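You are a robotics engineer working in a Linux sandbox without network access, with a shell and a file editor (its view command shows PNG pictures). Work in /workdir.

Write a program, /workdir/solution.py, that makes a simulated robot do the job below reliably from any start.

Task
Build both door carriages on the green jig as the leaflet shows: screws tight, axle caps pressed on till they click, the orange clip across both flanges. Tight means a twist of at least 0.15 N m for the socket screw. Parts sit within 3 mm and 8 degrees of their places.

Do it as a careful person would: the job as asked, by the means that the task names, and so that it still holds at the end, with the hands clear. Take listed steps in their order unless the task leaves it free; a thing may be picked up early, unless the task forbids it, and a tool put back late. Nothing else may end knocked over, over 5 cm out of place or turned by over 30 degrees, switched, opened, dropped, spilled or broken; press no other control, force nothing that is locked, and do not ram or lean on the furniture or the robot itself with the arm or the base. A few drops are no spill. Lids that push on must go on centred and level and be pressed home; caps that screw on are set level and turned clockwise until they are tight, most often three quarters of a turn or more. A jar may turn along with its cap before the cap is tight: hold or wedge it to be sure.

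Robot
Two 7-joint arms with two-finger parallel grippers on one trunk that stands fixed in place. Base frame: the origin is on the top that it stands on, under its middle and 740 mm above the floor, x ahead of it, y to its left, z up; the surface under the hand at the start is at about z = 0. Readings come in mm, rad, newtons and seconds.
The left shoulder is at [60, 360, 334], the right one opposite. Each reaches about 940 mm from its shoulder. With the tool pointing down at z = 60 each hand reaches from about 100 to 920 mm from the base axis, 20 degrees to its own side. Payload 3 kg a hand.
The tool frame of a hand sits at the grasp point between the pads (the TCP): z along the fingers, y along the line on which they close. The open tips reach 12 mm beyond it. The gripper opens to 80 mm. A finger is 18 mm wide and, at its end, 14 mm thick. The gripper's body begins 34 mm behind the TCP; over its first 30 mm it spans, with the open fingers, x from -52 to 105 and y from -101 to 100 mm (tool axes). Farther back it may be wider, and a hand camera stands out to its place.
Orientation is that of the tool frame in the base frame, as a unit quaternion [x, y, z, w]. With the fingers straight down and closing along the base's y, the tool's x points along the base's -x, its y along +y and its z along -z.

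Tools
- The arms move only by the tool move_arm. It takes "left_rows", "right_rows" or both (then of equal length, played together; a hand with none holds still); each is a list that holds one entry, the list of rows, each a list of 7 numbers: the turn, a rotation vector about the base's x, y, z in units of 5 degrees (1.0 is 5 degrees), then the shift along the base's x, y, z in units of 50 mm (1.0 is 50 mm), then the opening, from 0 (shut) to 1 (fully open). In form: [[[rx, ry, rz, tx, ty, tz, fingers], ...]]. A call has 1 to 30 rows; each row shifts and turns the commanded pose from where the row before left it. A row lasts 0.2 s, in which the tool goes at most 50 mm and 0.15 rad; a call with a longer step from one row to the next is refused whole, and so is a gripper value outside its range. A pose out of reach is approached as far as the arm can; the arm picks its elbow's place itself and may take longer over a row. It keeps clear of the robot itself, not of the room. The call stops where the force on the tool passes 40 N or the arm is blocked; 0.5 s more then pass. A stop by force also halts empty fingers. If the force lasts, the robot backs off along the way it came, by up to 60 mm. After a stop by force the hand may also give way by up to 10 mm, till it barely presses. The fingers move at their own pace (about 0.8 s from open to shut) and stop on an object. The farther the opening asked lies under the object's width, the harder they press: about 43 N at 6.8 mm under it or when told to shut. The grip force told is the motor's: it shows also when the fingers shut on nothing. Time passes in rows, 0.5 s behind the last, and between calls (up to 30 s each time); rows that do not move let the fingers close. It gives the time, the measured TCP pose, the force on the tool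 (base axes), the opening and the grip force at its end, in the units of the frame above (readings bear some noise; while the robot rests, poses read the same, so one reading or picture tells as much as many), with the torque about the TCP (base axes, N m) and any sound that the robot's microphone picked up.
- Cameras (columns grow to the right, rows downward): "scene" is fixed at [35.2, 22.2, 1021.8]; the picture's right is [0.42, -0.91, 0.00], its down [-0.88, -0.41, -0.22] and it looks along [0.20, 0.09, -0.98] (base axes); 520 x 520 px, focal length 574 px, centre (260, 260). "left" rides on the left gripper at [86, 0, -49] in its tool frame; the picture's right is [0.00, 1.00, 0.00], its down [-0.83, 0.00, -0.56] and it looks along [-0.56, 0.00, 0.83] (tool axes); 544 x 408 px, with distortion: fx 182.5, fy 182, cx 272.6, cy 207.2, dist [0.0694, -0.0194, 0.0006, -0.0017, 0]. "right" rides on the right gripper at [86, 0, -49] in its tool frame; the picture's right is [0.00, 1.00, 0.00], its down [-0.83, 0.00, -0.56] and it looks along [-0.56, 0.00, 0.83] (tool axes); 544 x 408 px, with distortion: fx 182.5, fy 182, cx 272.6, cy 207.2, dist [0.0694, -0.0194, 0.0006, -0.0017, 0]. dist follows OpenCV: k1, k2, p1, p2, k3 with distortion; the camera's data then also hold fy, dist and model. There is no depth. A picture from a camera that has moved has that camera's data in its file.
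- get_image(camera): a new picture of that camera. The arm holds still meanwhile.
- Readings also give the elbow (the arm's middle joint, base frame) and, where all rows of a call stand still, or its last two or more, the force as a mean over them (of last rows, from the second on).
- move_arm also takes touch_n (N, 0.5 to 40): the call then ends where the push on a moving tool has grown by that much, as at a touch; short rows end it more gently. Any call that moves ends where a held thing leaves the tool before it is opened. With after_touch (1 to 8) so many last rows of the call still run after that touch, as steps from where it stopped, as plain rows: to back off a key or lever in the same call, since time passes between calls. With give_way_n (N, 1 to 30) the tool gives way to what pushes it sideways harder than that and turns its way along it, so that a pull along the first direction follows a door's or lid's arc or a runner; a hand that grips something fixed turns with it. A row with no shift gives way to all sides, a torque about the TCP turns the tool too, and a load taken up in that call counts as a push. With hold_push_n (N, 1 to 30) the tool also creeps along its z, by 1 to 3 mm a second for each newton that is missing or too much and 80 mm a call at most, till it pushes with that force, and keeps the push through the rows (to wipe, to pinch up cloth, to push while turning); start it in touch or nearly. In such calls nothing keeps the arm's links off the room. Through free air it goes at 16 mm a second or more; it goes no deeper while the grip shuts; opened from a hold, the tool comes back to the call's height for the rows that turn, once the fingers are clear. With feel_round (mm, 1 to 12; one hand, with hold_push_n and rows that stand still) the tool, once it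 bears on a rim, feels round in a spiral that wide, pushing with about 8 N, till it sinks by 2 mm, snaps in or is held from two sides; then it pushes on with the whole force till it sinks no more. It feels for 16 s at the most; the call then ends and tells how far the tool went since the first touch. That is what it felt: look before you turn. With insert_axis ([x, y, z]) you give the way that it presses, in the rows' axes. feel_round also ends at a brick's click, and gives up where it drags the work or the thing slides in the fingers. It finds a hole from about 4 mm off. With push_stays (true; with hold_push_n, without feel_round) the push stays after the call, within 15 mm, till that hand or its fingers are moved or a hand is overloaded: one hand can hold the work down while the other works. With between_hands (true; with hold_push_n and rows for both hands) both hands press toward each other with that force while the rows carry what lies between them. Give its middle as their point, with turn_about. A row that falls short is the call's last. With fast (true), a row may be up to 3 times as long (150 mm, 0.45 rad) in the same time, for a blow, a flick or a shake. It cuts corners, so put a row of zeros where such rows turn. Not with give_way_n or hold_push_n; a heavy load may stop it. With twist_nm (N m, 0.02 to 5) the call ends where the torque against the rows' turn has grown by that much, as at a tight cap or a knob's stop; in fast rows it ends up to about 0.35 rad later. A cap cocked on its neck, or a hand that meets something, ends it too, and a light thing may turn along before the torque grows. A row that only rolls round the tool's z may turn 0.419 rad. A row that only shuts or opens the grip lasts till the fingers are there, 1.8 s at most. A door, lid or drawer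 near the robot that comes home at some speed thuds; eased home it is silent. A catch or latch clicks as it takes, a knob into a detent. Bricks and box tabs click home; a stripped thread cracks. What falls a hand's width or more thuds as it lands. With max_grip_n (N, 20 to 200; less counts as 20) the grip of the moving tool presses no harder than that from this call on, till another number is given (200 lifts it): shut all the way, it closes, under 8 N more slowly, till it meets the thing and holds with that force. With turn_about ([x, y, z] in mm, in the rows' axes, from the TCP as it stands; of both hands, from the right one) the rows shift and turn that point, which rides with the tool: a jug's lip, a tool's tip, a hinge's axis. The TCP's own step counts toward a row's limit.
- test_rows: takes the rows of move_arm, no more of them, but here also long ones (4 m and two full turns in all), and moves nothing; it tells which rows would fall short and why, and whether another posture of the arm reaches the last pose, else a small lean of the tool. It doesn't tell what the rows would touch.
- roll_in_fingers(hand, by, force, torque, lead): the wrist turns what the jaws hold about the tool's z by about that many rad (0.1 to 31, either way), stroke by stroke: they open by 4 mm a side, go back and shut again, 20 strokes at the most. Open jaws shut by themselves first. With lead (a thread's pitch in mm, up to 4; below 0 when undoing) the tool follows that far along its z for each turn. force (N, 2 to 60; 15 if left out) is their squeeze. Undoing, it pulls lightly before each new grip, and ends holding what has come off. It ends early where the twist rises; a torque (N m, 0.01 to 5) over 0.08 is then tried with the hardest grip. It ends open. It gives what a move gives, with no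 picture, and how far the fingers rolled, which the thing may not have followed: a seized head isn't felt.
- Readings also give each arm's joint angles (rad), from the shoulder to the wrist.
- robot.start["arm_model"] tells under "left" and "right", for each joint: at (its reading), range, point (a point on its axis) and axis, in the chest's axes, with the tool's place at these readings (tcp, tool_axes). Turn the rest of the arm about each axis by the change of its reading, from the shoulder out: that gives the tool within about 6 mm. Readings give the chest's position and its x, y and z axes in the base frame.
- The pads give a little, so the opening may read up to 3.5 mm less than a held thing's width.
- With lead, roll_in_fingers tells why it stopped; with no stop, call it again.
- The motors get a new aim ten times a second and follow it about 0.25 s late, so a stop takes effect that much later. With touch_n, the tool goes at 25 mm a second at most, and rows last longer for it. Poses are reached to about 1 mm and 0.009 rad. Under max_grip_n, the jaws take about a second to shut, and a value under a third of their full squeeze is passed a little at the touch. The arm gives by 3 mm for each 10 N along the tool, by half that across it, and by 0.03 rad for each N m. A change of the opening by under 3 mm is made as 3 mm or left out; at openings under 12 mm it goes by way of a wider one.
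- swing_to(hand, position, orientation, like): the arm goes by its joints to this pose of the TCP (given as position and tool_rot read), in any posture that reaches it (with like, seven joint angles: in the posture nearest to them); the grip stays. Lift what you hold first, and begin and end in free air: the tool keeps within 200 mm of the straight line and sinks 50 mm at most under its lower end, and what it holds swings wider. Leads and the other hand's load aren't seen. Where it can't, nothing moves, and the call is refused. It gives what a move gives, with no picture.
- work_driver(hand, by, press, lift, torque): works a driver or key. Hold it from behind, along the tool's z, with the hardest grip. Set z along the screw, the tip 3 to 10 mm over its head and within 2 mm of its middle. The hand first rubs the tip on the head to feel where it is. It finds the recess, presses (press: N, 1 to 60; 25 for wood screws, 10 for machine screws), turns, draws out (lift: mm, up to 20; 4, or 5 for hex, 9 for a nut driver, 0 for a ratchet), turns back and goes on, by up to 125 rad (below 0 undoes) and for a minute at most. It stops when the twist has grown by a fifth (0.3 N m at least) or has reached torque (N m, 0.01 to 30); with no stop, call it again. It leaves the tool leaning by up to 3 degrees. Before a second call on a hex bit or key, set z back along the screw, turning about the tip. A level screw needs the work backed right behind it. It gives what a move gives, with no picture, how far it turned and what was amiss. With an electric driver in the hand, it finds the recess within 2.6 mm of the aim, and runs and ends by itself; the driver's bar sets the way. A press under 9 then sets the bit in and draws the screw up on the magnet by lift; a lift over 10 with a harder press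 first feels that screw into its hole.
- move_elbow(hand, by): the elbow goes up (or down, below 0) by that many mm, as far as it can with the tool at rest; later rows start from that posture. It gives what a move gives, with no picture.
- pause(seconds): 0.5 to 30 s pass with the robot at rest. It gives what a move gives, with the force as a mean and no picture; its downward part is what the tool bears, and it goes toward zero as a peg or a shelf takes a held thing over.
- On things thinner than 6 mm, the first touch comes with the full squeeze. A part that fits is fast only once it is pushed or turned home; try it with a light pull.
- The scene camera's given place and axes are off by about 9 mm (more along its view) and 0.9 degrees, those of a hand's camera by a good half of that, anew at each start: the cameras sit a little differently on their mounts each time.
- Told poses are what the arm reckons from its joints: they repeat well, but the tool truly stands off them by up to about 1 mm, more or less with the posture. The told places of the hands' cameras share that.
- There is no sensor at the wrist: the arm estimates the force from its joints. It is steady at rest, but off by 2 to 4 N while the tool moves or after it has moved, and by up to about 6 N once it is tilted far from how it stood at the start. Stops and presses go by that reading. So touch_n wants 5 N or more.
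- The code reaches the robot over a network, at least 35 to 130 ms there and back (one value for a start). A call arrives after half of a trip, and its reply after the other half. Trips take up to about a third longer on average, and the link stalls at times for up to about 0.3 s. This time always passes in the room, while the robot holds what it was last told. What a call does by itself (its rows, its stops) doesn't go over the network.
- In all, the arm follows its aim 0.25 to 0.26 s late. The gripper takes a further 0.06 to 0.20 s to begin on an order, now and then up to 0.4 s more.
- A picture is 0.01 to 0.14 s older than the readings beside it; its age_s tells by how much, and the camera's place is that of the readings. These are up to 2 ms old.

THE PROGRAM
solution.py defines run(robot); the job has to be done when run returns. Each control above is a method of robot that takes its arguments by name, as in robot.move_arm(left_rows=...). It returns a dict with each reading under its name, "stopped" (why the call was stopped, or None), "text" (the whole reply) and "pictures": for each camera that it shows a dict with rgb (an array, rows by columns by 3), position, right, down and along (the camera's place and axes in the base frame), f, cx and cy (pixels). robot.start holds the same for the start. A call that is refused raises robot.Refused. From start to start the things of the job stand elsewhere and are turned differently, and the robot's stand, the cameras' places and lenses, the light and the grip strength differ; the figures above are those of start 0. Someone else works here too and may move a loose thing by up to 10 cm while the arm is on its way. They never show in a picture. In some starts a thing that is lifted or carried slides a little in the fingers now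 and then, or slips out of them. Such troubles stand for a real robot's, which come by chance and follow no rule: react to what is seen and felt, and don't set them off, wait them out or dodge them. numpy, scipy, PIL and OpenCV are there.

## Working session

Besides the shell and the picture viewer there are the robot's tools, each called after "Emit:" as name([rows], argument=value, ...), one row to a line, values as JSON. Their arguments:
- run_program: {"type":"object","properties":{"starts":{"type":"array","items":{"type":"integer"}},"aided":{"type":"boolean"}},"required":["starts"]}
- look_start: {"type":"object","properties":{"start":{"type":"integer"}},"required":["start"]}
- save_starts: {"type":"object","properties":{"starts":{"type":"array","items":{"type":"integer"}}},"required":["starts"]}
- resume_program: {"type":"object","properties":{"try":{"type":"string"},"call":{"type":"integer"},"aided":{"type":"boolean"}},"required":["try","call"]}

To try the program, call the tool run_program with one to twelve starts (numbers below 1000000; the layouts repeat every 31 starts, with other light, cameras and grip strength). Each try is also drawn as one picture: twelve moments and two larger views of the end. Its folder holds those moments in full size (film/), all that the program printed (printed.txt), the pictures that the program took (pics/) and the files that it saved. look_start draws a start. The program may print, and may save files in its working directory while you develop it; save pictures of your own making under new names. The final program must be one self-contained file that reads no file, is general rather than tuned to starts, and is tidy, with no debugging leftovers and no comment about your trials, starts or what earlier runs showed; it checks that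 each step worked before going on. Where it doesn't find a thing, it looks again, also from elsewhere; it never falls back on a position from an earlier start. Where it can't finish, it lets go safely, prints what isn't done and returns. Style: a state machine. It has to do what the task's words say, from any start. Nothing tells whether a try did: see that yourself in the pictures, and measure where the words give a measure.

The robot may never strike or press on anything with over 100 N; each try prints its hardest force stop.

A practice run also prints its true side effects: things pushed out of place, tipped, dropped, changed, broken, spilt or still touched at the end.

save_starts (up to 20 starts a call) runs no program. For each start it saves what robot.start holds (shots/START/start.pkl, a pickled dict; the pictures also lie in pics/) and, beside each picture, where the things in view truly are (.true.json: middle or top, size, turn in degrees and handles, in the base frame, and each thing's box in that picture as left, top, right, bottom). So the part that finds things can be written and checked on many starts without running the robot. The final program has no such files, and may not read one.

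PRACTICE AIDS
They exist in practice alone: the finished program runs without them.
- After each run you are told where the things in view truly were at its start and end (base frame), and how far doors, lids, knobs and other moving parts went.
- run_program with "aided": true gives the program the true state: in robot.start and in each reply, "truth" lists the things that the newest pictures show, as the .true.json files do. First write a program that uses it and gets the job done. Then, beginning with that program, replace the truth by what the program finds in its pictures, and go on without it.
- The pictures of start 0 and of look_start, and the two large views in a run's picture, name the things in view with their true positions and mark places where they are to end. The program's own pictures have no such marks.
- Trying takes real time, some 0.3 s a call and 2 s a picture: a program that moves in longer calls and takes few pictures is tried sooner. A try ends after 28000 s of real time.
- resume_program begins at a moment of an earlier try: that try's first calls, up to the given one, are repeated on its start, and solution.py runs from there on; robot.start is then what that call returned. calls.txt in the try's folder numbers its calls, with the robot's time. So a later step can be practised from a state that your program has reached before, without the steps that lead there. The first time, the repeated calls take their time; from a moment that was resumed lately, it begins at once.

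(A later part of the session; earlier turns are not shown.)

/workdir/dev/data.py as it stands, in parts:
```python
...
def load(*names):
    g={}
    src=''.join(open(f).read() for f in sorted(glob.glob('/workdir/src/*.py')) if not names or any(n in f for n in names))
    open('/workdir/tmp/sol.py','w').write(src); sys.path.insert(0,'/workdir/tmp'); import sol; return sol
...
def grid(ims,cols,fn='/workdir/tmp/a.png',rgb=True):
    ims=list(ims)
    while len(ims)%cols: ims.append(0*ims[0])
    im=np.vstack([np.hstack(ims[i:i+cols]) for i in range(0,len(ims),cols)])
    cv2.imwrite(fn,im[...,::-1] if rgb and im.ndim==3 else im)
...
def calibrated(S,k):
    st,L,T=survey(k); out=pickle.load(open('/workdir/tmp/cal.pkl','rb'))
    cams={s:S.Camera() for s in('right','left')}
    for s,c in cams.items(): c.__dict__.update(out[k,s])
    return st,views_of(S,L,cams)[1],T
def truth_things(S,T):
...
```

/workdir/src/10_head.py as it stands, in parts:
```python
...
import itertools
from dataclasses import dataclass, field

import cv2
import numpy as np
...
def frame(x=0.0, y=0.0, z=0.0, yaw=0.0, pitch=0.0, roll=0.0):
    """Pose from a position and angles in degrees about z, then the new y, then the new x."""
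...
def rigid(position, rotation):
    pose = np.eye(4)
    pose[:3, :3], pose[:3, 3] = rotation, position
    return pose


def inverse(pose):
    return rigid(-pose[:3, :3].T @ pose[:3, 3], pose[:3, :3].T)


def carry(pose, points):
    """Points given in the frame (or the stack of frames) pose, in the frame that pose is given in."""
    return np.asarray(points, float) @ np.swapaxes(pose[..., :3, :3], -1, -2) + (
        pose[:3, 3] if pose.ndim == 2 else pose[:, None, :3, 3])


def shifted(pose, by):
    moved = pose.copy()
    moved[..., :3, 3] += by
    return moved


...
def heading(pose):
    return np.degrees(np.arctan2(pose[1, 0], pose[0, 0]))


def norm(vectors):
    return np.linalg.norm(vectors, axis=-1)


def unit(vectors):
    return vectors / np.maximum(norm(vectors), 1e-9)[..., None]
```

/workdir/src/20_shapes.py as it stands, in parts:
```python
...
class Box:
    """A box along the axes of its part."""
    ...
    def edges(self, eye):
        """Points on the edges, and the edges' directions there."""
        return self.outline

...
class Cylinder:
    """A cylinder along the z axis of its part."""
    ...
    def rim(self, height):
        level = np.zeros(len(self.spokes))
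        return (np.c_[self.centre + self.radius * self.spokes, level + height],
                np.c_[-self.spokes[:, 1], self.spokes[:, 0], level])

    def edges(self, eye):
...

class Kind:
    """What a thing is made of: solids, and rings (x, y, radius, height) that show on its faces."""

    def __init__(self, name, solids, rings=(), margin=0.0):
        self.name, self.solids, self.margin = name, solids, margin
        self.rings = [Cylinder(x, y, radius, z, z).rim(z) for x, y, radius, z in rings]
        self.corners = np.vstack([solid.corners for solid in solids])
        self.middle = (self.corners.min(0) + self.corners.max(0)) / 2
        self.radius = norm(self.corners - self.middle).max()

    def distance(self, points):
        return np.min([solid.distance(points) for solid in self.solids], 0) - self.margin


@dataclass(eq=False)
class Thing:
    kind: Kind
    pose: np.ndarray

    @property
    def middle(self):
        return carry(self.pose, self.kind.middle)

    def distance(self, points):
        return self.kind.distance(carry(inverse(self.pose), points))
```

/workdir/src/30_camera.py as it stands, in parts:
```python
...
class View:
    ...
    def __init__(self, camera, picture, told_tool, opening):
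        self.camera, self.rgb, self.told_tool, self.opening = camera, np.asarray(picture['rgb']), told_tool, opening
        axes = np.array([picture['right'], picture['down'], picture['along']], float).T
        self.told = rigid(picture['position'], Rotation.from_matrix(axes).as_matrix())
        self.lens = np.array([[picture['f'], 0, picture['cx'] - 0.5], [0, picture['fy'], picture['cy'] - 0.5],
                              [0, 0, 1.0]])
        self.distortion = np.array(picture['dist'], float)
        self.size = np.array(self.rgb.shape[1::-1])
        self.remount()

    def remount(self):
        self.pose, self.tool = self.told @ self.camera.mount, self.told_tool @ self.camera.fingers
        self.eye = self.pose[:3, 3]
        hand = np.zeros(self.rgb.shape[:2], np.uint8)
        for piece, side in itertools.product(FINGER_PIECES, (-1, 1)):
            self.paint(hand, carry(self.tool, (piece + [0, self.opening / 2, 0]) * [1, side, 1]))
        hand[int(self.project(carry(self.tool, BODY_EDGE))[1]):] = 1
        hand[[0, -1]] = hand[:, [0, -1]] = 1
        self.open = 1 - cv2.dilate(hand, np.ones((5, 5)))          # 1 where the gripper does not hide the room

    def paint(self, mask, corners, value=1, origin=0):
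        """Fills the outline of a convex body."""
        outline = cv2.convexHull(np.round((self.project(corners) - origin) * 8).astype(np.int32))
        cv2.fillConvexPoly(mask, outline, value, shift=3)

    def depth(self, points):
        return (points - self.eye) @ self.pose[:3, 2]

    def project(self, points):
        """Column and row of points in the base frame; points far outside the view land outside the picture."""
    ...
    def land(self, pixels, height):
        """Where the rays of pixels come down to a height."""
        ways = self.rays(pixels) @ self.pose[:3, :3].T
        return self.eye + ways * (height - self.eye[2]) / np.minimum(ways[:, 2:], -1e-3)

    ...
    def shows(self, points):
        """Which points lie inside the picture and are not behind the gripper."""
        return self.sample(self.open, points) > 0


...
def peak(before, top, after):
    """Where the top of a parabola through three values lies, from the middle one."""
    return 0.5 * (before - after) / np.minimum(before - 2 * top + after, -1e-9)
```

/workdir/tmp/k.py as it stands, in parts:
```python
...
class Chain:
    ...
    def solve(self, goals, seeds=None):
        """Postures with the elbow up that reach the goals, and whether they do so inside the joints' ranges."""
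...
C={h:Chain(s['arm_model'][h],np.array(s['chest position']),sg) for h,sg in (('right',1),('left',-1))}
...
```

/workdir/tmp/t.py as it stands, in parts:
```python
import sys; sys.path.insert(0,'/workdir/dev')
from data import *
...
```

View /workdir/tmp/a.png

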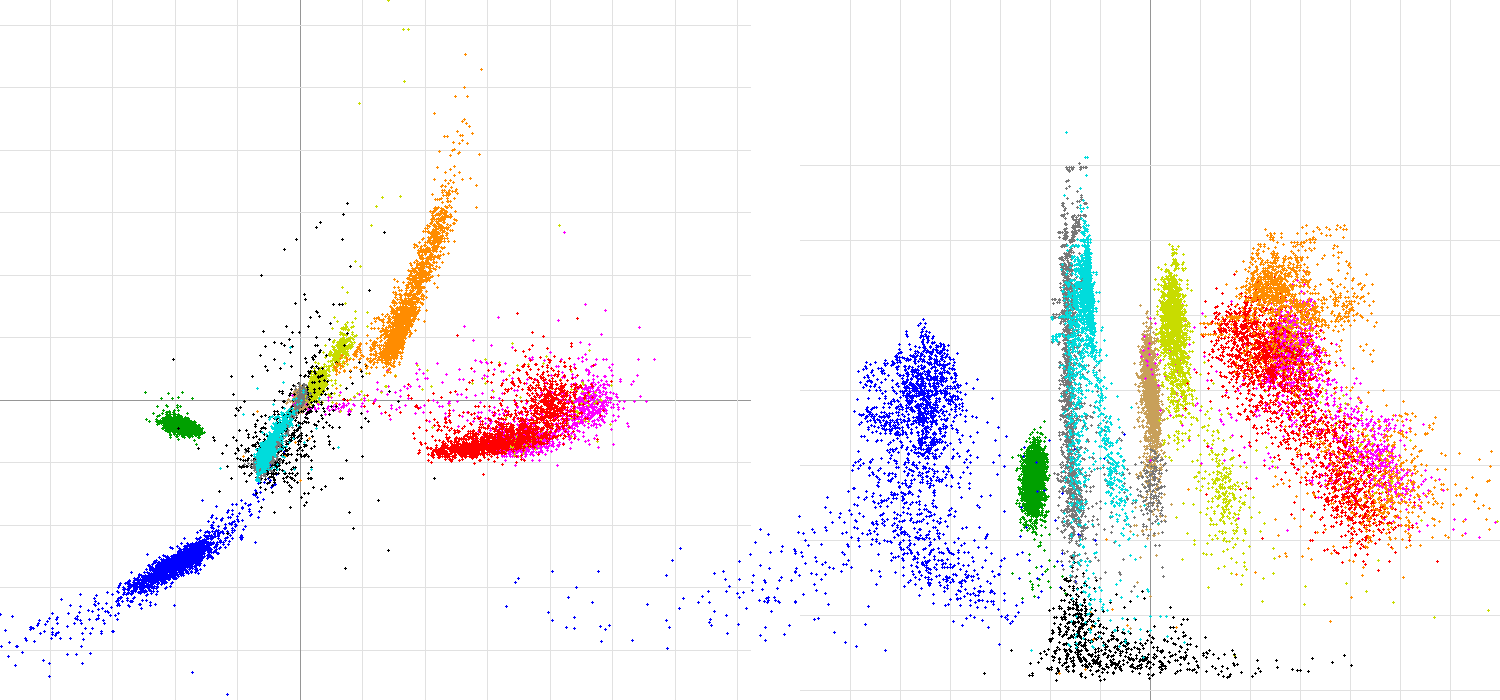

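```bash
cd /workdir; python3 - <<'EOF'
s=open('src/20_shapes.py').read()
old=s[s.index("class Kind:"):]
new='''class Kind:
    """What a thing is made of: solids, and rings (x, y, radius, height) that show on its faces."""

    def __init__(self, name, solids, rings=(), colour=None, period=360, margin=0.0):
        self.name, self.solids, self.colour, self.margin = name, solids, colour, margin
        self.period = period                    # the turn about its z after which it looks the same; 0 if round
        self.rings = [Cylinder(x, y, radius, z, z).rim(z) for x, y, radius, z in rings]
        self.corners = np.vstack([solid.corners for solid in solids])
        self.middle = (self.corners.min(0) + self.corners.max(0)) / 2
        self.radius = norm(self.corners - self.middle).max()
        self.skin = np.vstack([solid.edges(self.middle + 1000)[0] for solid in solids])

    def distance(self, points):
        return np.min([solid.distance(points) for solid in self.solids], 0) - self.margin


@dataclass(eq=False)
class Thing:
    kind: Kind
    pose: np.ndarray
    doubt: float = 0.0                          # how far off the pose may be, in mm

    @property
    def middle(self):
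        return carry(self.pose, self.kind.middle)

    @property
    def skin(self):
        return carry(self.pose, self.kind.skin)

    def distance(self, points):
        return self.kind.distance(carry(inverse(self.pose), points))

    def hides(self, points, eye):
        """Which of the points it hides from the eye."""
        local = carry(inverse(self.pose), np.vstack([points, eye]))
        return np.any([solid.hides(local[:-1], local[-1]) for solid in self.kind.solids], 0)
'''
open('src/20_shapes.py','w').write(s.replace(old,new))
EOF
cat > src/25_things.py <<'EOF'

# ---------------------------------------------------------------------------------------------- things

BOTH = (-1, 1)
BRACKET = Kind('bracket', [Box((-56, -29.5, 0), (56, 33.5, 4)), Box((-56, -33.5, 0), (56, -29.5, 26)),
                           Cylinder(0, 15.5, 2.2, 4, 10)]
               + [Cylinder(37 * side, 15.5, 7, 4, 6) for side in BOTH]
               + [Cylinder(37 * side, 15.5, 4, 6, 25.3) for side in BOTH]
               + [Box((12.5 * side - 1, -18.5, 4), (12.5 * side + 1, -6.5, 8)) for side in BOTH],
               [(-40, -14.5, 3.3, 4), (40, -14.5, 3.3, 4), (0, -6.5, 4, 4)], 'grey')
BLOCK = Kind('block', [Box((-11, -25.5, 0), (11, 17.5, 14)), Box((-11, 17.5, 0), (11, 25.5, 22))],
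             [(0, -13.5, 4.5, 14), (0, 8.5, 3, 14)], 'blue')
SCREW = Kind('screw', [Cylinder(0, 0, 4, 0, 18), Cylinder(0, 0, 6.5, 18, 26)], [], 'black', 0)
WHEEL = Kind('wheel', [Cylinder(0, 0, 17, 0, 2), Cylinder(0, 0, 13, 2, 10), Cylinder(0, 0, 17, 10, 12)],
             [(0, 0, 8.4, 12), (0, 0, 4.2, 12)], 'grey', 0)
CAP = Kind('cap', [Cylinder(0, 0, 8, 0, 11)], [(0, 0, 6.7, 12)], 'red', 0)
CLIP = Kind('clip', [Box((-45, -7, 0), (45, 7, 18))], [], 'orange', 180)

JIG = Kind('jig', [Box((-150, -52.5, 0), (150, 52.5, 18))]
           + [Cylinder(x, -13.5, 2.75, 18, 27) for x in (-115, -35, 35, 115)], [], 'green', 180)
TABS = Kind('jig tabs', [Box((150, -12, 0), (174, 12, 5)), Box((-174, -12, 0), (-150, 12, 5))])
KEY = Kind('key', [Box((-11, -36, 80), (11, 36, 102))], [], 'red', 180)
HOLDER = Kind('key holder', [Box((-125, -35, 0), (25, 35, 32)), Cylinder(0, 0, 3, 32, 80), *KEY.solids], [], 'wood')
EOF
cat > src/40_sight.py <<'EOF'

# ----------------------------------------------------------------------------------------------- sight

ON_TOP = np.array([4.0, 4.0, 0.01, 1e-4, 1e-4, 0.15])      # play in mm and rad of a thing that rests on a level top


def ramp(values, none, full):
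    return np.clip((values - none) / (full - none), 0, 1)


def sort_colours(view):
    """For each colour of the job, how well each pixel fits it (0 to 1), judged against the bare table."""
    logs = np.log(view.smooth + 3)
    red, yellow = np.moveaxis(logs[..., :2] - logs[..., 1:] - np.float32(view.camera.tint), 2, 0)
    bare = (np.abs(red) < 0.06) & (np.abs(yellow) < 0.06) & (view.open > 0)
    light = view.smooth.max(2)
    light /= np.median(light[bare]) if bare.sum() > 3000 else 160
    blue, green = ramp(yellow, -0.3, -0.46), ramp(red - yellow, -0.1, -0.24) * ramp(red, -0.14, -0.3)
    crimson = ramp(0.35 * red - yellow, -0.02, 0.06)
    plain = (1 - blue) * (1 - green) * ramp(red, 0.45, 0.3)
    return {'blue': blue, 'green': green, 'bare': np.float32(bare),
            'red': ramp(red, 0.18, 0.48) * crimson * ramp(light, 0.2, 0.3),
            'orange': ramp(red, 0.17, 0.31) * (1 - crimson) * ramp(light, 0.2, 0.3),
            'wood': ramp(red + yellow, 0.03, 0.1),
            'grey': ramp(red + yellow, -0.08, -0.24) * plain * ramp(light, 0.2, 0.35),
            'black': ramp(light, 0.55, 0.3) * np.maximum(plain, ramp(light, 0.2, 0.12))}


def cover(view, things, margin=0):
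    """Mask of the pixels that the things take up, and of margin pixels around them."""
    mask = np.zeros_like(view.open)
    for thing in things:
        for solid in thing.kind.solids:
            points = carry(thing.pose, np.vstack([solid.corners, solid.edges(np.full(3, 1000.0))[0]]))
            points = points[view.depth(points) > 10]
            if len(points):
                view.paint(mask, points)
    return cv2.dilate(mask, np.ones((2 * margin + 1,) * 2))


class Window:
    """A square piece of a picture, scaled so that outlines of one kind of thing are cheap to try in it."""

    def __init__(self, view, kind, colour, usable, middle, slack):
        self.view, self.kind = view, kind
        radius = 1.1 * norm(view.project(middle + kind.radius * ROUND) - view.project(middle)).max()
        self.scale = min(26 / radius, 2.0)
        self.rim = int(np.ceil(max(3, 2.5 * self.scale)))
        self.half, self.slack = int(radius * self.scale) + self.rim + 1, int(slack * self.scale) + 1
        self.centre = view.project(middle)
        warp = np.c_[np.eye(2) * self.scale, self.half + self.slack - self.centre * self.scale]
        size = (2 * (self.half + self.slack) + 1,) * 2
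        self.known = cv2.warpAffine(np.float32(usable), warp, size)
        self.votes = cv2.warpAffine((2 * colour - 1) * usable, warp, size)

    def stencil(self, pose):
        """Weights that are positive inside the thing's outline and negative on a band around it."""
        inside = np.zeros((2 * self.half + 1,) * 2, np.uint8)
        pixels = (self.view.project(carry(pose, self.kind.corners)) - self.centre) * self.scale + self.half
        ends = np.cumsum([len(solid.corners) for solid in self.kind.solids])[:-1]
        for piece in np.split(np.round(pixels * 8).astype(np.int32), ends):
            cv2.fillConvexPoly(inside, cv2.convexHull(piece), 1, shift=3)
        band = cv2.dilate(inside, cv2.getStructuringElement(cv2.MORPH_ELLIPSE, (2 * self.rim + 1,) * 2)) - inside
        return np.float32(inside / max(inside.sum(), 1) - band / max(band.sum(), 1)) / 2

    def slide(self, pose):
        """The best score of the outline anywhere in the window, and the pixel that the thing's middle is then at."""
        scores = cv2.matchTemplate(self.votes, self.stencil(pose), cv2.TM_CCORR)
        _, best, _, place = cv2.minMaxLoc(scores)
        return best, self.view.project(carry(pose, self.kind.middle)) + (np.array(place) - self.slack) / self.scale

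    def rate(self, pose):
        """How well the colour fills the outline and ends at it (1 at best), and the share of it that is in view."""
        stencil, inner = self.stencil(pose), slice(self.slack, -self.slack)
        shown = (np.abs(stencil) * self.known[inner, inner]).sum()
        return (stencil * self.votes[inner, inner]).sum() / max(shown, 0.2), shown


ROUND = unit(np.array([way for way in itertools.product((-1, 0, 1), repeat=3) if any(way)], float))


def rate(view, thing, usable):
    return Window(view, thing.kind, view.colours[thing.kind.colour], usable, thing.middle, 0).rate(thing.pose)


def search(view, kind, rest, period, colour, usable, spot, slack):
    """Poses, near the spot of the thing's middle, at which its outline best fits the colour; one for each half turn."""
    def posed(middle, yaw):
        pose = frame(yaw=yaw) @ rest
        return shifted(pose, middle - carry(pose, kind.middle))

    window = Window(view, kind, colour, usable, spot, slack)
    yaws = np.arange(0, period, 15.0) if period else np.zeros(1)
    results = [window.slide(posed(spot, yaw)) for yaw in yaws]
    best = int(np.argmax([score for score, _ in results]))
    if results[best][0] < 0.3:
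        return []
    middle = view.land(results[best][1], spot[2])[0]
    window = Window(view, kind, colour, usable, middle, 4 + slack / 6)
    poses = []
    for flip in (0, 180) if period == 360 else (0,):
        near = yaws[best] + flip + (np.arange(-16, 17, 4.0) if period else np.zeros(1))
        (_, pixel), yaw = max(((window.slide(posed(middle, yaw)), yaw) for yaw in near), key=lambda pair: pair[0][0])
        poses.append(posed(view.land(pixel, spot[2])[0], yaw))
    return poses


def visible_edges(view, thing, blockers):
    """Points on the thing's edges that the view shows, and the edges' directions, in the thing's frame."""
    eye = carry(inverse(thing.pose), view.eye)
    pieces = [solid.edges(eye) for solid in thing.kind.solids] + thing.kind.rings
    points, tangents = (np.vstack(column) for column in zip(*pieces))
    world = carry(thing.pose, points)
    shown = view.shows(world) & ~thing.hides(world, view.eye)
    sight = unit(thing.middle - view.eye)
    for other in blockers:
        if norm(np.cross(other.middle - view.eye, sight)) < other.kind.radius + thing.kind.radius and other is not thing:
            shown &= ~other.hides(world, view.eye)
    return points[shown], tangents[shown]


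def find_edges(view, pixels, normals, reach):
    """How far along each normal the nearest strong edge of the picture lies, and a weight for it."""
    steps = np.arange(-reach - 0.75, reach + 0.76, 0.25)
    line = pixels[:, None] + steps[:, None] * normals[:, None]
    beside = normals[:, None, ::-1] * [-0.8, 0.8]
    profile = sum(cv2.remap(view.smooth, np.float32(line + beside * side), None, cv2.INTER_CUBIC) for side in BOTH) / 2
    slope, steps = norm(profile[:, 4:] - profile[:, :-4]), steps[2:-2]
    inner = slope[:, 1:-1]
    crests = inner * (inner >= slope[:, :-2]) * (inner >= slope[:, 2:])
    best, every = np.argmax(np.sqrt(crests) * np.exp(-0.7 * (steps[1:-1] / reach) ** 2), 1), np.arange(len(pixels))
    offsets = steps[best + 1] + 0.25 * peak(*(slope[every, best + k] for k in range(3))).clip(-1, 1)
    return offsets, ramp(crests[every, best], 6, 26)


def fit_edges(thing, views, play, blockers=(), axes=np.eye(3), reaches=(3, 2, 1.5, 1.5)):
    """Moves the thing, within its play along and about the axes, until its edges lie on those in the views.

    Gives the pose and the share of the edges that the pictures bear out.
    """
    seen = [(view, *visible_edges(view, thing, blockers)) for view in views]
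    seen = [entry for entry in seen if len(entry[1]) > 5]
    pose, moved, support = thing.pose, np.zeros(6), 0.0
    for reach in reaches if seen else ():
        middle, rows = carry(pose, thing.kind.middle), []
        for view, points, tangents in seen:
            world = carry(pose, points)
            ways = np.stack([tangents @ pose[:3, :3].T, *(np.broadcast_to(axis, world.shape) for axis in axes.T),
                             *(np.cross(axis, world - middle) for axis in axes.T)])
            pixels = view.project(world)
            flow = (view.project(world + 1e-3 * ways) - pixels) / 1e-3
            normals = unit(flow[0])[:, ::-1] * [-1, 1]
            rows.append(((flow[1:] * normals).sum(2).T, *find_edges(view, pixels, normals, reach)))
        slopes, offsets, strengths = (np.concatenate(column) for column in zip(*rows))
        step = np.zeros(6)
        for _ in range(4):
            weights = strengths / (1 + ((offsets - slopes @ step) / (0.35 * reach)) ** 2)
            step = np.linalg.solve((slopes.T * weights) @ slopes + np.diag(play ** -2.0),
                                   (slopes.T * weights) @ offsets - moved / play ** 2)
        turn = Rotation.from_rotvec(axes @ step[3:]).as_matrix()
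        pose, moved = rigid(middle + axes @ step[:3] - turn @ middle, turn) @ pose, moved + step
        support = np.mean(strengths * np.exp(-((offsets - slopes @ step) / 0.8) ** 2))
    return pose, support


@dataclass
class Sighting:
    thing: Thing
    outline: float                              # how well the colour fits the outline
    shown: float                                # the share of the outline that is in view
    support: float                              # the share of the edges that the picture bears out

    @property
    def score(self):
        return self.outline + self.support


def spot_things(view, kind, rests, usable, ground, blockers=(), farthest=470):
    """All things of a kind that the view shows; rests are the ways it can lie, each with its period of yaw."""
    colour, usable, found = view.colours[kind.colour], usable.copy(), []
    blobs = cv2.morphologyEx(np.uint8(colour > 0.5) & usable, cv2.MORPH_CLOSE, np.ones((3, 3)))
    count, labels, stats, centres = cv2.connectedComponentsWithStats(blobs)
    size = kind.corners.max(0) - kind.corners.min(0)
    for label in 1 + np.flatnonzero(stats[1:, cv2.CC_STAT_AREA] > 12):
        pixels = np.argwhere(labels == label)[:, ::-1]
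        for _ in range(3):
            best, floor = None, ground(view, pixels.mean(0))
            for rest, period in rests:
                spot = view.land(pixels.mean(0), floor + carry(rest, kind.middle)[2])[0]
                reach = norm(spot - view.eye)
                area = np.prod(np.sort(size)[1:]) * (view.lens[0, 0] / max(view.depth(spot), 1)) ** 2
                if reach > farthest or view.eye[2] - spot[2] < 0.33 * reach or not 0.15 < len(pixels) / area < 5:
                    continue
                for pose in search(view, kind, rest, period, colour, usable, spot, np.ptp(pixels, axis=0).max() / 2.5):
                    pose, support = fit_edges(Thing(kind, pose), [view], ON_TOP, blockers)
                    thing = Thing(kind, pose, (reach / 160) ** 2)
                    sighting = Sighting(thing, *rate(view, thing, usable), support)
                    best = sighting if best is None or sighting.score > best.score else best
            if best is None or best.outline < 0.3 or best.shown < 0.4:
                break
            found.append(best)
            usable &= 1 - cover(view, [best.thing], 1)
            pixels = pixels[usable[pixels[:, 1], pixels[:, 0]] > 0]
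            if len(pixels) < 12:
                break
    return found
EOF
python3 - <<'EOF'
s=open('/workdir/src/30_camera.py').read()
s=s.replace('''        self.remount()

    def remount(self):''','''        self.remount()

    @cached_property
    def smooth(self):
        return cv2.GaussianBlur(np.float32(self.rgb), (0, 0), 0.6)

    @cached_property
    def colours(self):
        return sort_colours(self)

    def remount(self):''')
s=s.replace("def paint(self, mask, corners, value=1, origin=0):","def paint(self, mask, corners):").replace("np.round((self.project(corners) - origin) * 8)","np.round(self.project(corners) * 8)").replace("outline, value, shift","outline, 1, shift")
open('/workdir/src/30_camera.py','w').write(s)
s=open('/workdir/src/10_head.py').read()
s=s.replace("from dataclasses import dataclass, field\n","from dataclasses import dataclass, field\nfrom functools import cached_property\n")
open('/workdir/src/10_head.py','w').write(s)
EOF
cat > tmp/t2.py <<'EOF'
import sys; sys.path.insert(0,'/workdir/dev')
from data import *
S=load('10_','20_','25_','30_','40_'); np.set_printoptions(suppress=True,linewidth=200,precision=2)
ims=[]
for k in range(12):
    st,V,T=calibrated(S,k); t0=time.time()
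    J=[s for v in V for s in S.spot_things(v,S.JIG,[(np.eye(4),180)],v.open,lambda v,p:0.0)]
    J.sort(key=lambda s:-s.score*s.shown); p=J[0].thing.pose
    if p[0,1]<0: p=p@S.frame(yaw=180)
    p2,sup=S.fit_edges(S.Thing(S.JIG,p),V,S.ON_TOP)
    K=[s for v in V for s in S.spot_things(v,S.KEY,[(np.eye(4),180)],v.open,lambda v,p:0.0)]; K.sort(key=lambda s:-s.score*s.shown)
    tk=[t for t in T if t['name']=='hex key'][0]; lf=[t for t in T if t['name']=='leaflet' and t['centre'][0]<800][0]
    print(k,len(J),np.round([J[0].outline,J[0].shown,J[0].support],2),p[:2,3],p2[:2,3],round(S.heading(p2),1),round(sup,2),'leaflet',lf['centre'][:2]-p2[:2,3],lf['yaw'],'key',len(K),[(s.thing.pose[:2,3]-tk['centre'][:2],round((S.heading(s.thing.pose)-tk['yaw']+90)%180-90),np.round([s.outline,s.shown,s.support],2)) for s in K[:2]],round(time.time()-t0,1))
    v=V[5]; pl=S.frame(*lf['centre'][:2],0,lf['yaw'])
    if k%2==0:
        a=v.rgb.copy()
        for P in ([(x,y,0) for x in np.linspace(-210,210,40) for y in (-96.5,96.5)],):
            for u in v.project(S.carry(pl,P)): cv2.circle(a,tuple(u.astype(int)),1,(255,0,255),-1)
        ims.append(a[::-1,::-1][:250])
        ims.append(np.repeat(np.uint8(v.colours['grey']*255)[::-1,::-1,None][:250],3,2))
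grid(ims,4)
EOF
python3 tmp/t2.py
```

```text
0 14 [0.91 0.9  0.2 ] [264.56  78.61] [265.3   79.04] -90.0 0.56 leaflet [335.7    9.96] -90.0 key 5 [(array([-3.37,  0.95]), -4, array([0.81, 1.  , 0.33])), (array([-0.13, -0.24]), 5, array([0.8 , 1.  , 0.21]))] 0.9
1 15 [0.78 0.88 0.36] [ 315.82 -120.29] [ 315.49 -120.23] -90.0 0.57 leaflet [322.51  51.23] -93.0 key 4 [(array([ 1.9 , -0.14]), 0, array([0.85, 0.8 , 0.7 ])), (array([ 1.4 , -0.64]), -3, array([0.83, 1.  , 0.32]))] 0.8
2 14 [0.8  0.96 0.31] [315.36  78.95] [315.22  79.93] -90.0 0.58 leaflet [298.78 -30.93] -92.0 key 4 [(array([0.34, 0.65]), 0, array([0.86, 1.  , 0.57])), (array([-1.56, -1.53]), 6, array([0.79, 0.91, 0.26]))] 0.8
3 12 [0.79 0.92 0.28] [266.66 -20.68] [265.98 -20.39] -90.1 0.57 leaflet [334.02 -30.61] -91.0 key 4 [(array([ 0.3 , -1.19]), 3, array([0.82, 1.  , 0.38])), (array([-1.65, -2.86]), 0, array([0.78, 1.  , 0.38]))] 0.7
4 13 [0.85 0.92 0.19] [308.65  81.17] [310.15  81.46] -89.9 0.19 leaflet [332.85   4.54] -92.0 key 3 [(array([ 3.17, -1.47]), 0, array([0.92, 0.47, 0.71])), (array([ -7.59, -29.82]), -86, array([0.75, 0.48, 0.62]))] 0.7
5 14 [0.79 0.96 0.29] [315.14  28.66] [315.22  29.28] -90.1 0.57 leaflet [307.78  -0.28] -93.0 key 5 [(array([-0.51, -0.7 ]), 1, array([0.86, 1.  , 0.45])), (array([0.8 , 0.82]), 8, array([0.86, 0.77, 0.32]))] 0.8
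6 13 [0.83 0.81 0.34] [316.3  177.82] [315.98 178.41] -90.1 0.55 leaflet [325.02 -63.41] -92.0 key 4 [(array([ 0.53, -1.5 ]), 1, array([0.82, 1.  , 0.55])), (array([ 0.73, -0.68]), 5, array([0.81, 1.  , 0.31]))] 0.8
7 14 [0.79 1.   0.27] [318.92 179.3 ] [317.42 180.09] -90.9 0.33 leaflet [329.58 -19.09] -91.0 key 5 [(array([-2.03, -1.51]), 2, array([0.8 , 1.  , 0.36])), (array([ 1.75, -0.79]), -7, array([0.8 , 1.  , 0.28]))] 0.8
8 14 [0.78 0.97 0.3 ] [315.38  78.67] [315.34  79.39] -90.0 0.5 leaflet [336.66  14.61] -91.0 key 5 [(array([-0.49,  0.78]), -6, array([0.79, 1.  , 0.29])), (array([-0.28,  0.37]), -7, array([0.78, 1.  , 0.28]))] 0.7
9 15 [0.8  1.   0.08] [308.24 128.83] [309.82 129.77] -90.0 0.2 leaflet [329.18 -43.77] -93.0 key 8 [(array([-0.66,  0.17]), -5, array([0.82, 1.  , 0.41])), (array([-0.71,  0.7 ]), -5, array([0.79, 1.  , 0.27]))] 0.8
10 14 [0.81 0.98 0.12] [308.38 -19.44] [310.01 -19.42] -89.9 0.2 leaflet [285.99 124.42] -90.0 key 4 [(array([2.58, 0.89]), -4, array([0.79, 1.  , 0.38])), (array([-0.61, -1.1 ]), 3, array([0.76, 1.  , 0.36]))] 0.8
11 14 [0.8  0.93 0.3 ] [ 315.03 -119.13] [ 314.91 -119.68] -90.0 0.57 leaflet [302.09  45.68] -88.0 key 4 [(array([1.55, 0.31]), 0, array([0.84, 0.71, 0.57])), (array([0.58, 0.76]), -6, array([0.79, 0.84, 0.32]))] 0.7
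```

```bash
cd /workdir; python3 - <<'EOF'
s=open('/workdir/src/40_sight.py').read()
a=s.index("def fit_edges("); b=s.index("@dataclass\nclass Sighting")
s=s[:a]+'''def find_outline(view, thing, pixels, normals, reach):
    """How far along each normal the thing's colour ends, and a weight that is 0 off its outline."""
    def read(image, steps):
        return cv2.remap(image, np.float32(pixels[:, None] + steps[:, None] * normals[:, None]), None, cv2.INTER_LINEAR)

    steps = np.arange(-reach - 1.5, reach + 1.51, 0.25)
    outward = np.round(read(np.float32(cover(view, [thing])), np.array([-1.8, 1.8])) @ [1, -1])
    sums = np.cumsum(read(2 * view.colours[thing.kind.colour] - 1, steps) * outward[:, None], 1)
    best, top = np.argmax(sums - 0.05 * np.abs(steps), 1), sums.max(1)
    return steps[best] + 0.125, ramp(np.minimum(top, top - sums[:, -1]), 0.5, 4)


def fit_edges(thing, views, play, blockers=(), axes=np.eye(3), rough=(), fine=(2.5, 1.5, 1.5)):
    """Moves the thing, within its play along and about the axes, until its edges lie on those in the views.

    It looks for the outline of its colour within the rough reaches (pixels), then for all its edges within the
    fine ones.  Gives the pose and the share of the edges that the pictures bear out.
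    """
    pose, moved, support = thing.pose, np.zeros(6), 0.0
    for stage, reach in enumerate([*rough, *fine]):
        if stage in (0, len(rough)):
            seen = [(view, *visible_edges(view, Thing(thing.kind, pose), blockers)) for view in views]
            seen = [entry for entry in seen if len(entry[1]) > 5]
        if not seen:
            return pose, 0.0
        middle, rows = carry(pose, thing.kind.middle), []
        for view, points, tangents in seen:
            world = carry(pose, points)
            ways = np.stack([tangents @ pose[:3, :3].T, *(np.broadcast_to(axis, world.shape) for axis in axes.T),
                             *(np.cross(axis, world - middle) for axis in axes.T)])
            pixels = view.project(world)
            flow = (view.project(world + 1e-3 * ways) - pixels) / 1e-3
            normals = unit(flow[0])[:, ::-1] * [-1, 1]
            found = (find_outline(view, Thing(thing.kind, pose), pixels, normals, reach) if stage < len(rough)
                     else find_edges(view, pixels, normals, reach))
            rows.append(((flow[1:] * normals).sum(2).T, *found))
        slopes, offsets, strengths = (np.concatenate(column) for column in zip(*rows))
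        step = np.zeros(6)
        for _ in range(4):
            weights = strengths / (1 + ((offsets - slopes @ step) / (0.35 * reach)) ** 2)
            step = np.linalg.solve((slopes.T * weights) @ slopes + np.diag(play ** -2.0),
                                   (slopes.T * weights) @ offsets - moved / play ** 2)
        turn = Rotation.from_rotvec(axes @ step[3:]).as_matrix()
        pose, moved = rigid(middle + axes @ step[:3] - turn @ middle, turn) @ pose, moved + step
        support = np.mean(strengths * np.exp(-((offsets - slopes @ step) / 0.8) ** 2))
    return pose, support


'''+s[b:]
s=s.replace("""        if norm(np.cross(other.middle - view.eye, sight)) < other.kind.radius + thing.kind.radius and other is not thing:""","""        if norm(np.cross(other.middle - view.eye, sight)) < other.kind.radius + thing.kind.radius:""")
s=s.replace("fit_edges(Thing(kind, pose), [view], ON_TOP, blockers)","fit_edges(Thing(kind, pose), [view], ON_TOP, blockers, rough=(8, 4))")
open('/workdir/src/40_sight.py','w').write(s)
EOF
cat > dev/dims.py <<'EOF'
import sys; sys.path.insert(0,'/workdir/dev')
from data import *
from scipy.optimize import least_squares
def dims(S,make,x0,items,reaches=(2.5,2,1.5,1.5),play=None,rough=(4,)):
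    """items: (pose, views, blockers); per-view pose refit, shared dimensions"""
    names=list(x0); x=np.array([x0[n] for n in names],float); play=S.ON_TOP if play is None else play
    items=[list(i) for i in items]
    for it,reach in enumerate(reaches):
        H=np.eye(len(x))*0.3; g=np.zeros(len(x)); K=make(*x); Ks=[make(*(x+1e-3*e)) for e in np.eye(len(x))]; sup=[]
        for item in items:
            pose,views,bl=item; pose,s=S.fit_edges(S.Thing(K,pose),views,play,bl,rough=rough if it==0 else (),fine=(reach,reach)); item[0]=pose; sup.append(s); A=[];B=[];r=[];w=[]
            for v in views:
                eye=S.carry(S.inverse(pose),v.eye)
                def pts(K): return [np.vstack(c) for c in zip(*([so.edges(eye) for so in K.solids]+K.rings))]
                P,Tn=pts(K); W=S.carry(pose,P); ok=v.shows(W)&~S.Thing(K,pose).hides(W,v.eye)
                for b in bl: ok&=~b.hides(W,v.eye)
                if ok.sum()<6: continue
                W=W[ok]; px=v.project(W); n=S.unit(v.project(W+1e-3*Tn[ok]@pose[:3,:3].T)-px)[:,::-1]*[-1,1]
                off,st=S.find_edges(v,px,n,reach)
                A.append(np.array([((v.project(S.carry(pose,pts(k)[0][ok]))-px)*n).sum(1)/1e-3 if len(pts(k)[0])==len(P) else 0*off for k in Ks]).T)
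                m=W.mean(0); B.append(np.array([((v.project(W+1e-3*d)-px)*n).sum(1)/1e-3 for d in [*np.eye(3),*[np.cross(a,W-S.carry(pose,K.middle)) for a in np.eye(3)]]]).T); r.append(off); w.append(st/(1+(off/(0.35*reach))**2))
            if not A: continue
            A,B,r,w=map(np.concatenate,(A,B,r,w)); C=np.linalg.inv((B.T*w)@B+np.diag(play**-2.)); AB=(A.T*w)@B
            H+=(A.T*w)@A-AB@C@AB.T; g+=(A.T*w)@r-AB@C@((B.T*w)@r)
        x=x+np.linalg.solve(H,g)
    print(K.name,len(items),{n:round(float(a),2) for n,a in zip(names,x)},'support',np.mean(sup).round(2))
    return x,items
EOF
cat > tmp/t2.py <<'EOF'
import sys; sys.path.insert(0,'/workdir/dev')
from dims import *
S=load('10_','20_','25_','30_','40_'); np.set_printoptions(suppress=True,linewidth=200,precision=2)
from sol import *
I={}
for k in range(0,12):
    st,V,T=calibrated(S,k); TH=truth_things(S,T)
    J=[s for v in V for s in S.spot_things(v,S.JIG,[(np.eye(4),180)],v.open,lambda v,p:0.0)]
    J.sort(key=lambda s:-s.score*s.shown); p=J[0].thing.pose
    if p[0,1]<0: p=p@S.frame(yaw=180)
    p2,sup=S.fit_edges(S.Thing(S.JIG,p),V,S.ON_TOP); print(k,p[:2,3],p2[:2,3],round(heading(p2),2),round(sup,2))
    TH.append(Thing(JIG,p2)); I.setdefault('jigs',{})[k]=p2
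    if k%2: continue
    for t in TH:
        vs=[v for v in V if v.shows(t.middle[None])[0] and norm(t.middle-v.eye)<(330 if t.kind is not KEY else 400)]
        if len(vs)>=2 and t.kind is not SCREW: I.setdefault(t.kind.name,[]).append((t.pose@frame(50) if t.kind is HOLDER else t.pose,vs[:6],[o for o in TH if o is not t and o.kind is not HOLDER and not(t.kind is HOLDER and o.kind is KEY)]))
pickle.dump(I['jigs'],open('tmp/jigs.pkl','wb'))
dims(S,lambda w,l,z0,z1:Kind('key',[Box((-w,-l,z0),(w,l,z1))],[],'red'),dict(w=10.4,l=35.4,z0=80,z1=102),I['key'])
dims(S,lambda w,l,h,px,qx,py,pr,ph:Kind('jig',[Box((-l,-w,0),(l,w,h))]+[Cylinder(x,py,pr,h,ph) for x in(-px,-qx,qx,px)],[],'green'),dict(w=52.5,l=150,h=18,px=115,qx=35,py=-13.5,pr=2.75,ph=27.1),I['jig'])
dims(S,lambda r,h,r2,h2:Kind('cap',[Cylinder(0,0,r,0,h)],[(0,0,r2,h2)],'red'),dict(r=8,h=11,r2=6.7,h2=12),I['cap'])
dims(S,lambda r,a,b,h,r2,r3:Kind('wheel',[Cylinder(0,0,r,0,a),Cylinder(0,0,13,a,b),Cylinder(0,0,r,b,h)],[(0,0,r2,h),(0,0,r3,h)],'grey'),dict(r=17,a=1.9,b=10.1,h=12,r2=8.4,r3=4.2),I['wheel'])
dims(S,lambda l,w,h:Kind('clip',[Box((-l,-w,0),(l,w,h))],[],'orange'),dict(l=45,w=7,h=18.1),I['clip'])
EOF
python3 tmp/t2.py
```

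```text
0 [266.05  78.98] [265.3   79.04] -90.05 0.55
1 [ 315.82 -120.26] [ 315.49 -120.23] -90.04 0.57
2 [314.16  80.4 ] [315.17  79.95] -90.0 0.58
3 [265.81 -20.94] [265.98 -20.39] -90.11 0.57
4 [317.05  79.75] [315.93  81.39] -89.85 0.42
5 [315.14  28.66] [315.22  29.26] -90.07 0.57
6 [316.36 177.35] [315.99 178.39] -90.13 0.55
7 [315.98 179.13] [315.65 180.29] -89.94 0.54
8 [315.37  78.71] [315.34  79.37] -90.02 0.5
9 [314.62 129.78] [314.79 129.59] -90.01 0.5
10 [315.27 -18.37] [315.51 -19.41] -89.94 0.53
11 [ 314.9  -118.81] [ 314.91 -119.66] -89.98 0.57
key 5 {'w': 10.18, 'l': 35.05, 'z0': 81.61, 'z1': 100.51} support 0.63
jig 6 {'w': 52.13, 'l': 149.73, 'h': 17.38, 'px': 115.01, 'qx': 35.01, 'py': -13.36, 'pr': 2.22, 'ph': 26.63} support 0.57
cap 22 {'r': 7.79, 'h': 9.94, 'r2': 6.57, 'h2': 11.47} support 0.66
wheel 22 {'r': 16.81, 'a': 2.8, 'b': 10.85, 'h': 11.41, 'r2': 8.59, 'r3': 3.88} support 0.7
clip 6 {'l': 44.76, 'w': 6.82, 'h': 17.65} support 0.71
```

```bash
cd /workdir; python3 - <<'EOF'
s=open('/workdir/src/25_things.py').read()
s=s[:s.index("WHEEL = ")]+'''WHEEL = Kind('wheel', [Cylinder(0, 0, 16.8, 0, 2.6), Cylinder(0, 0, 13, 2.6, 10), Cylinder(0, 0, 16.8, 10, 11.6)],
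             [(0, 0, 8.5, 11.6), (0, 0, 3.9, 11.6)], 'grey', 0)
CAP = Kind('cap', [Cylinder(0, 0, 7.8, 0, 10.2)], [(0, 0, 6.6, 11.7)], 'red', 0)
CLIP = Kind('clip', [Box((-44.8, -6.8, 0), (44.8, 6.8, 17.7))], [], 'orange', 180)

JIG = Kind('jig', [Box((-149.7, -52.2, 0), (149.7, 52.2, 17.6))]
           + [Cylinder(x, -13.5, 2.4, 17.6, 26.8) for x in (-115, -35, 35, 115)], [], 'green', 180)
TABS = Kind('jig tabs', [Box((150, -12, 0), (174, 12, 5)), Box((-174, -12, 0), (-150, 12, 5))])
KEY = Kind('key', [Box((-10.2, -35, 81.6), (10.2, 35, 100.6))], [], 'red', 180, margin=4)
HOLDER = Kind('key holder', [Box((-125, -35, 0), (25, 35, 32)), Cylinder(0, 0, 3, 32, 82)], [], 'wood', margin=1)
LEAFLET = Kind('leaflet', [Box((0, -210, 0), (4, 210, 297))], [], 'paper', margin=6)
LEAN = frame(pitch=27)
STAND = Kind('leaflet stand', [Box((5, -205, 0), (193, 205, 6)), Box((50, -190, 0), (150, 190, 100))], margin=3)
WALL = Kind('back wall', [Box((195, -900, 0), (240, 900, 230))], margin=10)

POST = Kind('post', [Cylinder(0, 0, 50, 0, 90), Box((-125, -26, 88), (82, 26, 118))], margin=3)
MAST = Kind('mast', [Cylinder(0, 0, 25, 0, 950)], margin=22)
FOOT = Kind('arm base', [Cylinder(0, 0, 74, 0, 120), Box((-155, -96, 0), (-5, 96, 90)), Cylinder(0, 0, 60, 0, 300)],
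            margin=28)

LEVEL = np.eye(4)
RESTS = {                       # the ways that a part lies, each with the turn after which it looks the same
    BRACKET: [(LEVEL, 360)],
    BLOCK: [(LEVEL, 360)],
    CLIP: [(LEVEL, 180)],
    WHEEL: [(LEVEL, 0)],
    CAP: [(LEVEL, 0)],
    SCREW: [(frame(z=2.9, pitch=79), 360)],
}
'''
open('/workdir/src/25_things.py','w').write(s)
s=open('/workdir/src/40_sight.py').read()
s=s.replace("'bare': np.float32(bare),","'paper': ramp(red + yellow, -0.06, -0.16),")
open('/workdir/src/40_sight.py','w').write(s)
s=open('/workdir/src/50_chain.py').read(); print(s[-300:])
s=open('/workdir/src/60_arm.py').read(); print(s[:200])
EOF
```

```text
ist - 50 * along + 90 * side, 42, 4),
                (wrist, wrist + 80 * side, 52, 3))
        balls = [np.c_[start + (end - start) * s, np.full(len(joints), radius)]
                 for start, end, radius, count in rows for s in np.linspace(0, 1, count)]
        return pose, np.stack(balls, 1)



# ------------------------------------------------------------------------------------------------ room

POST = Kind('post', [Cylinder(0, 0, 50, 0, 90), Box((-125, -26, 88), (82, 26, 118))], margin=3
```

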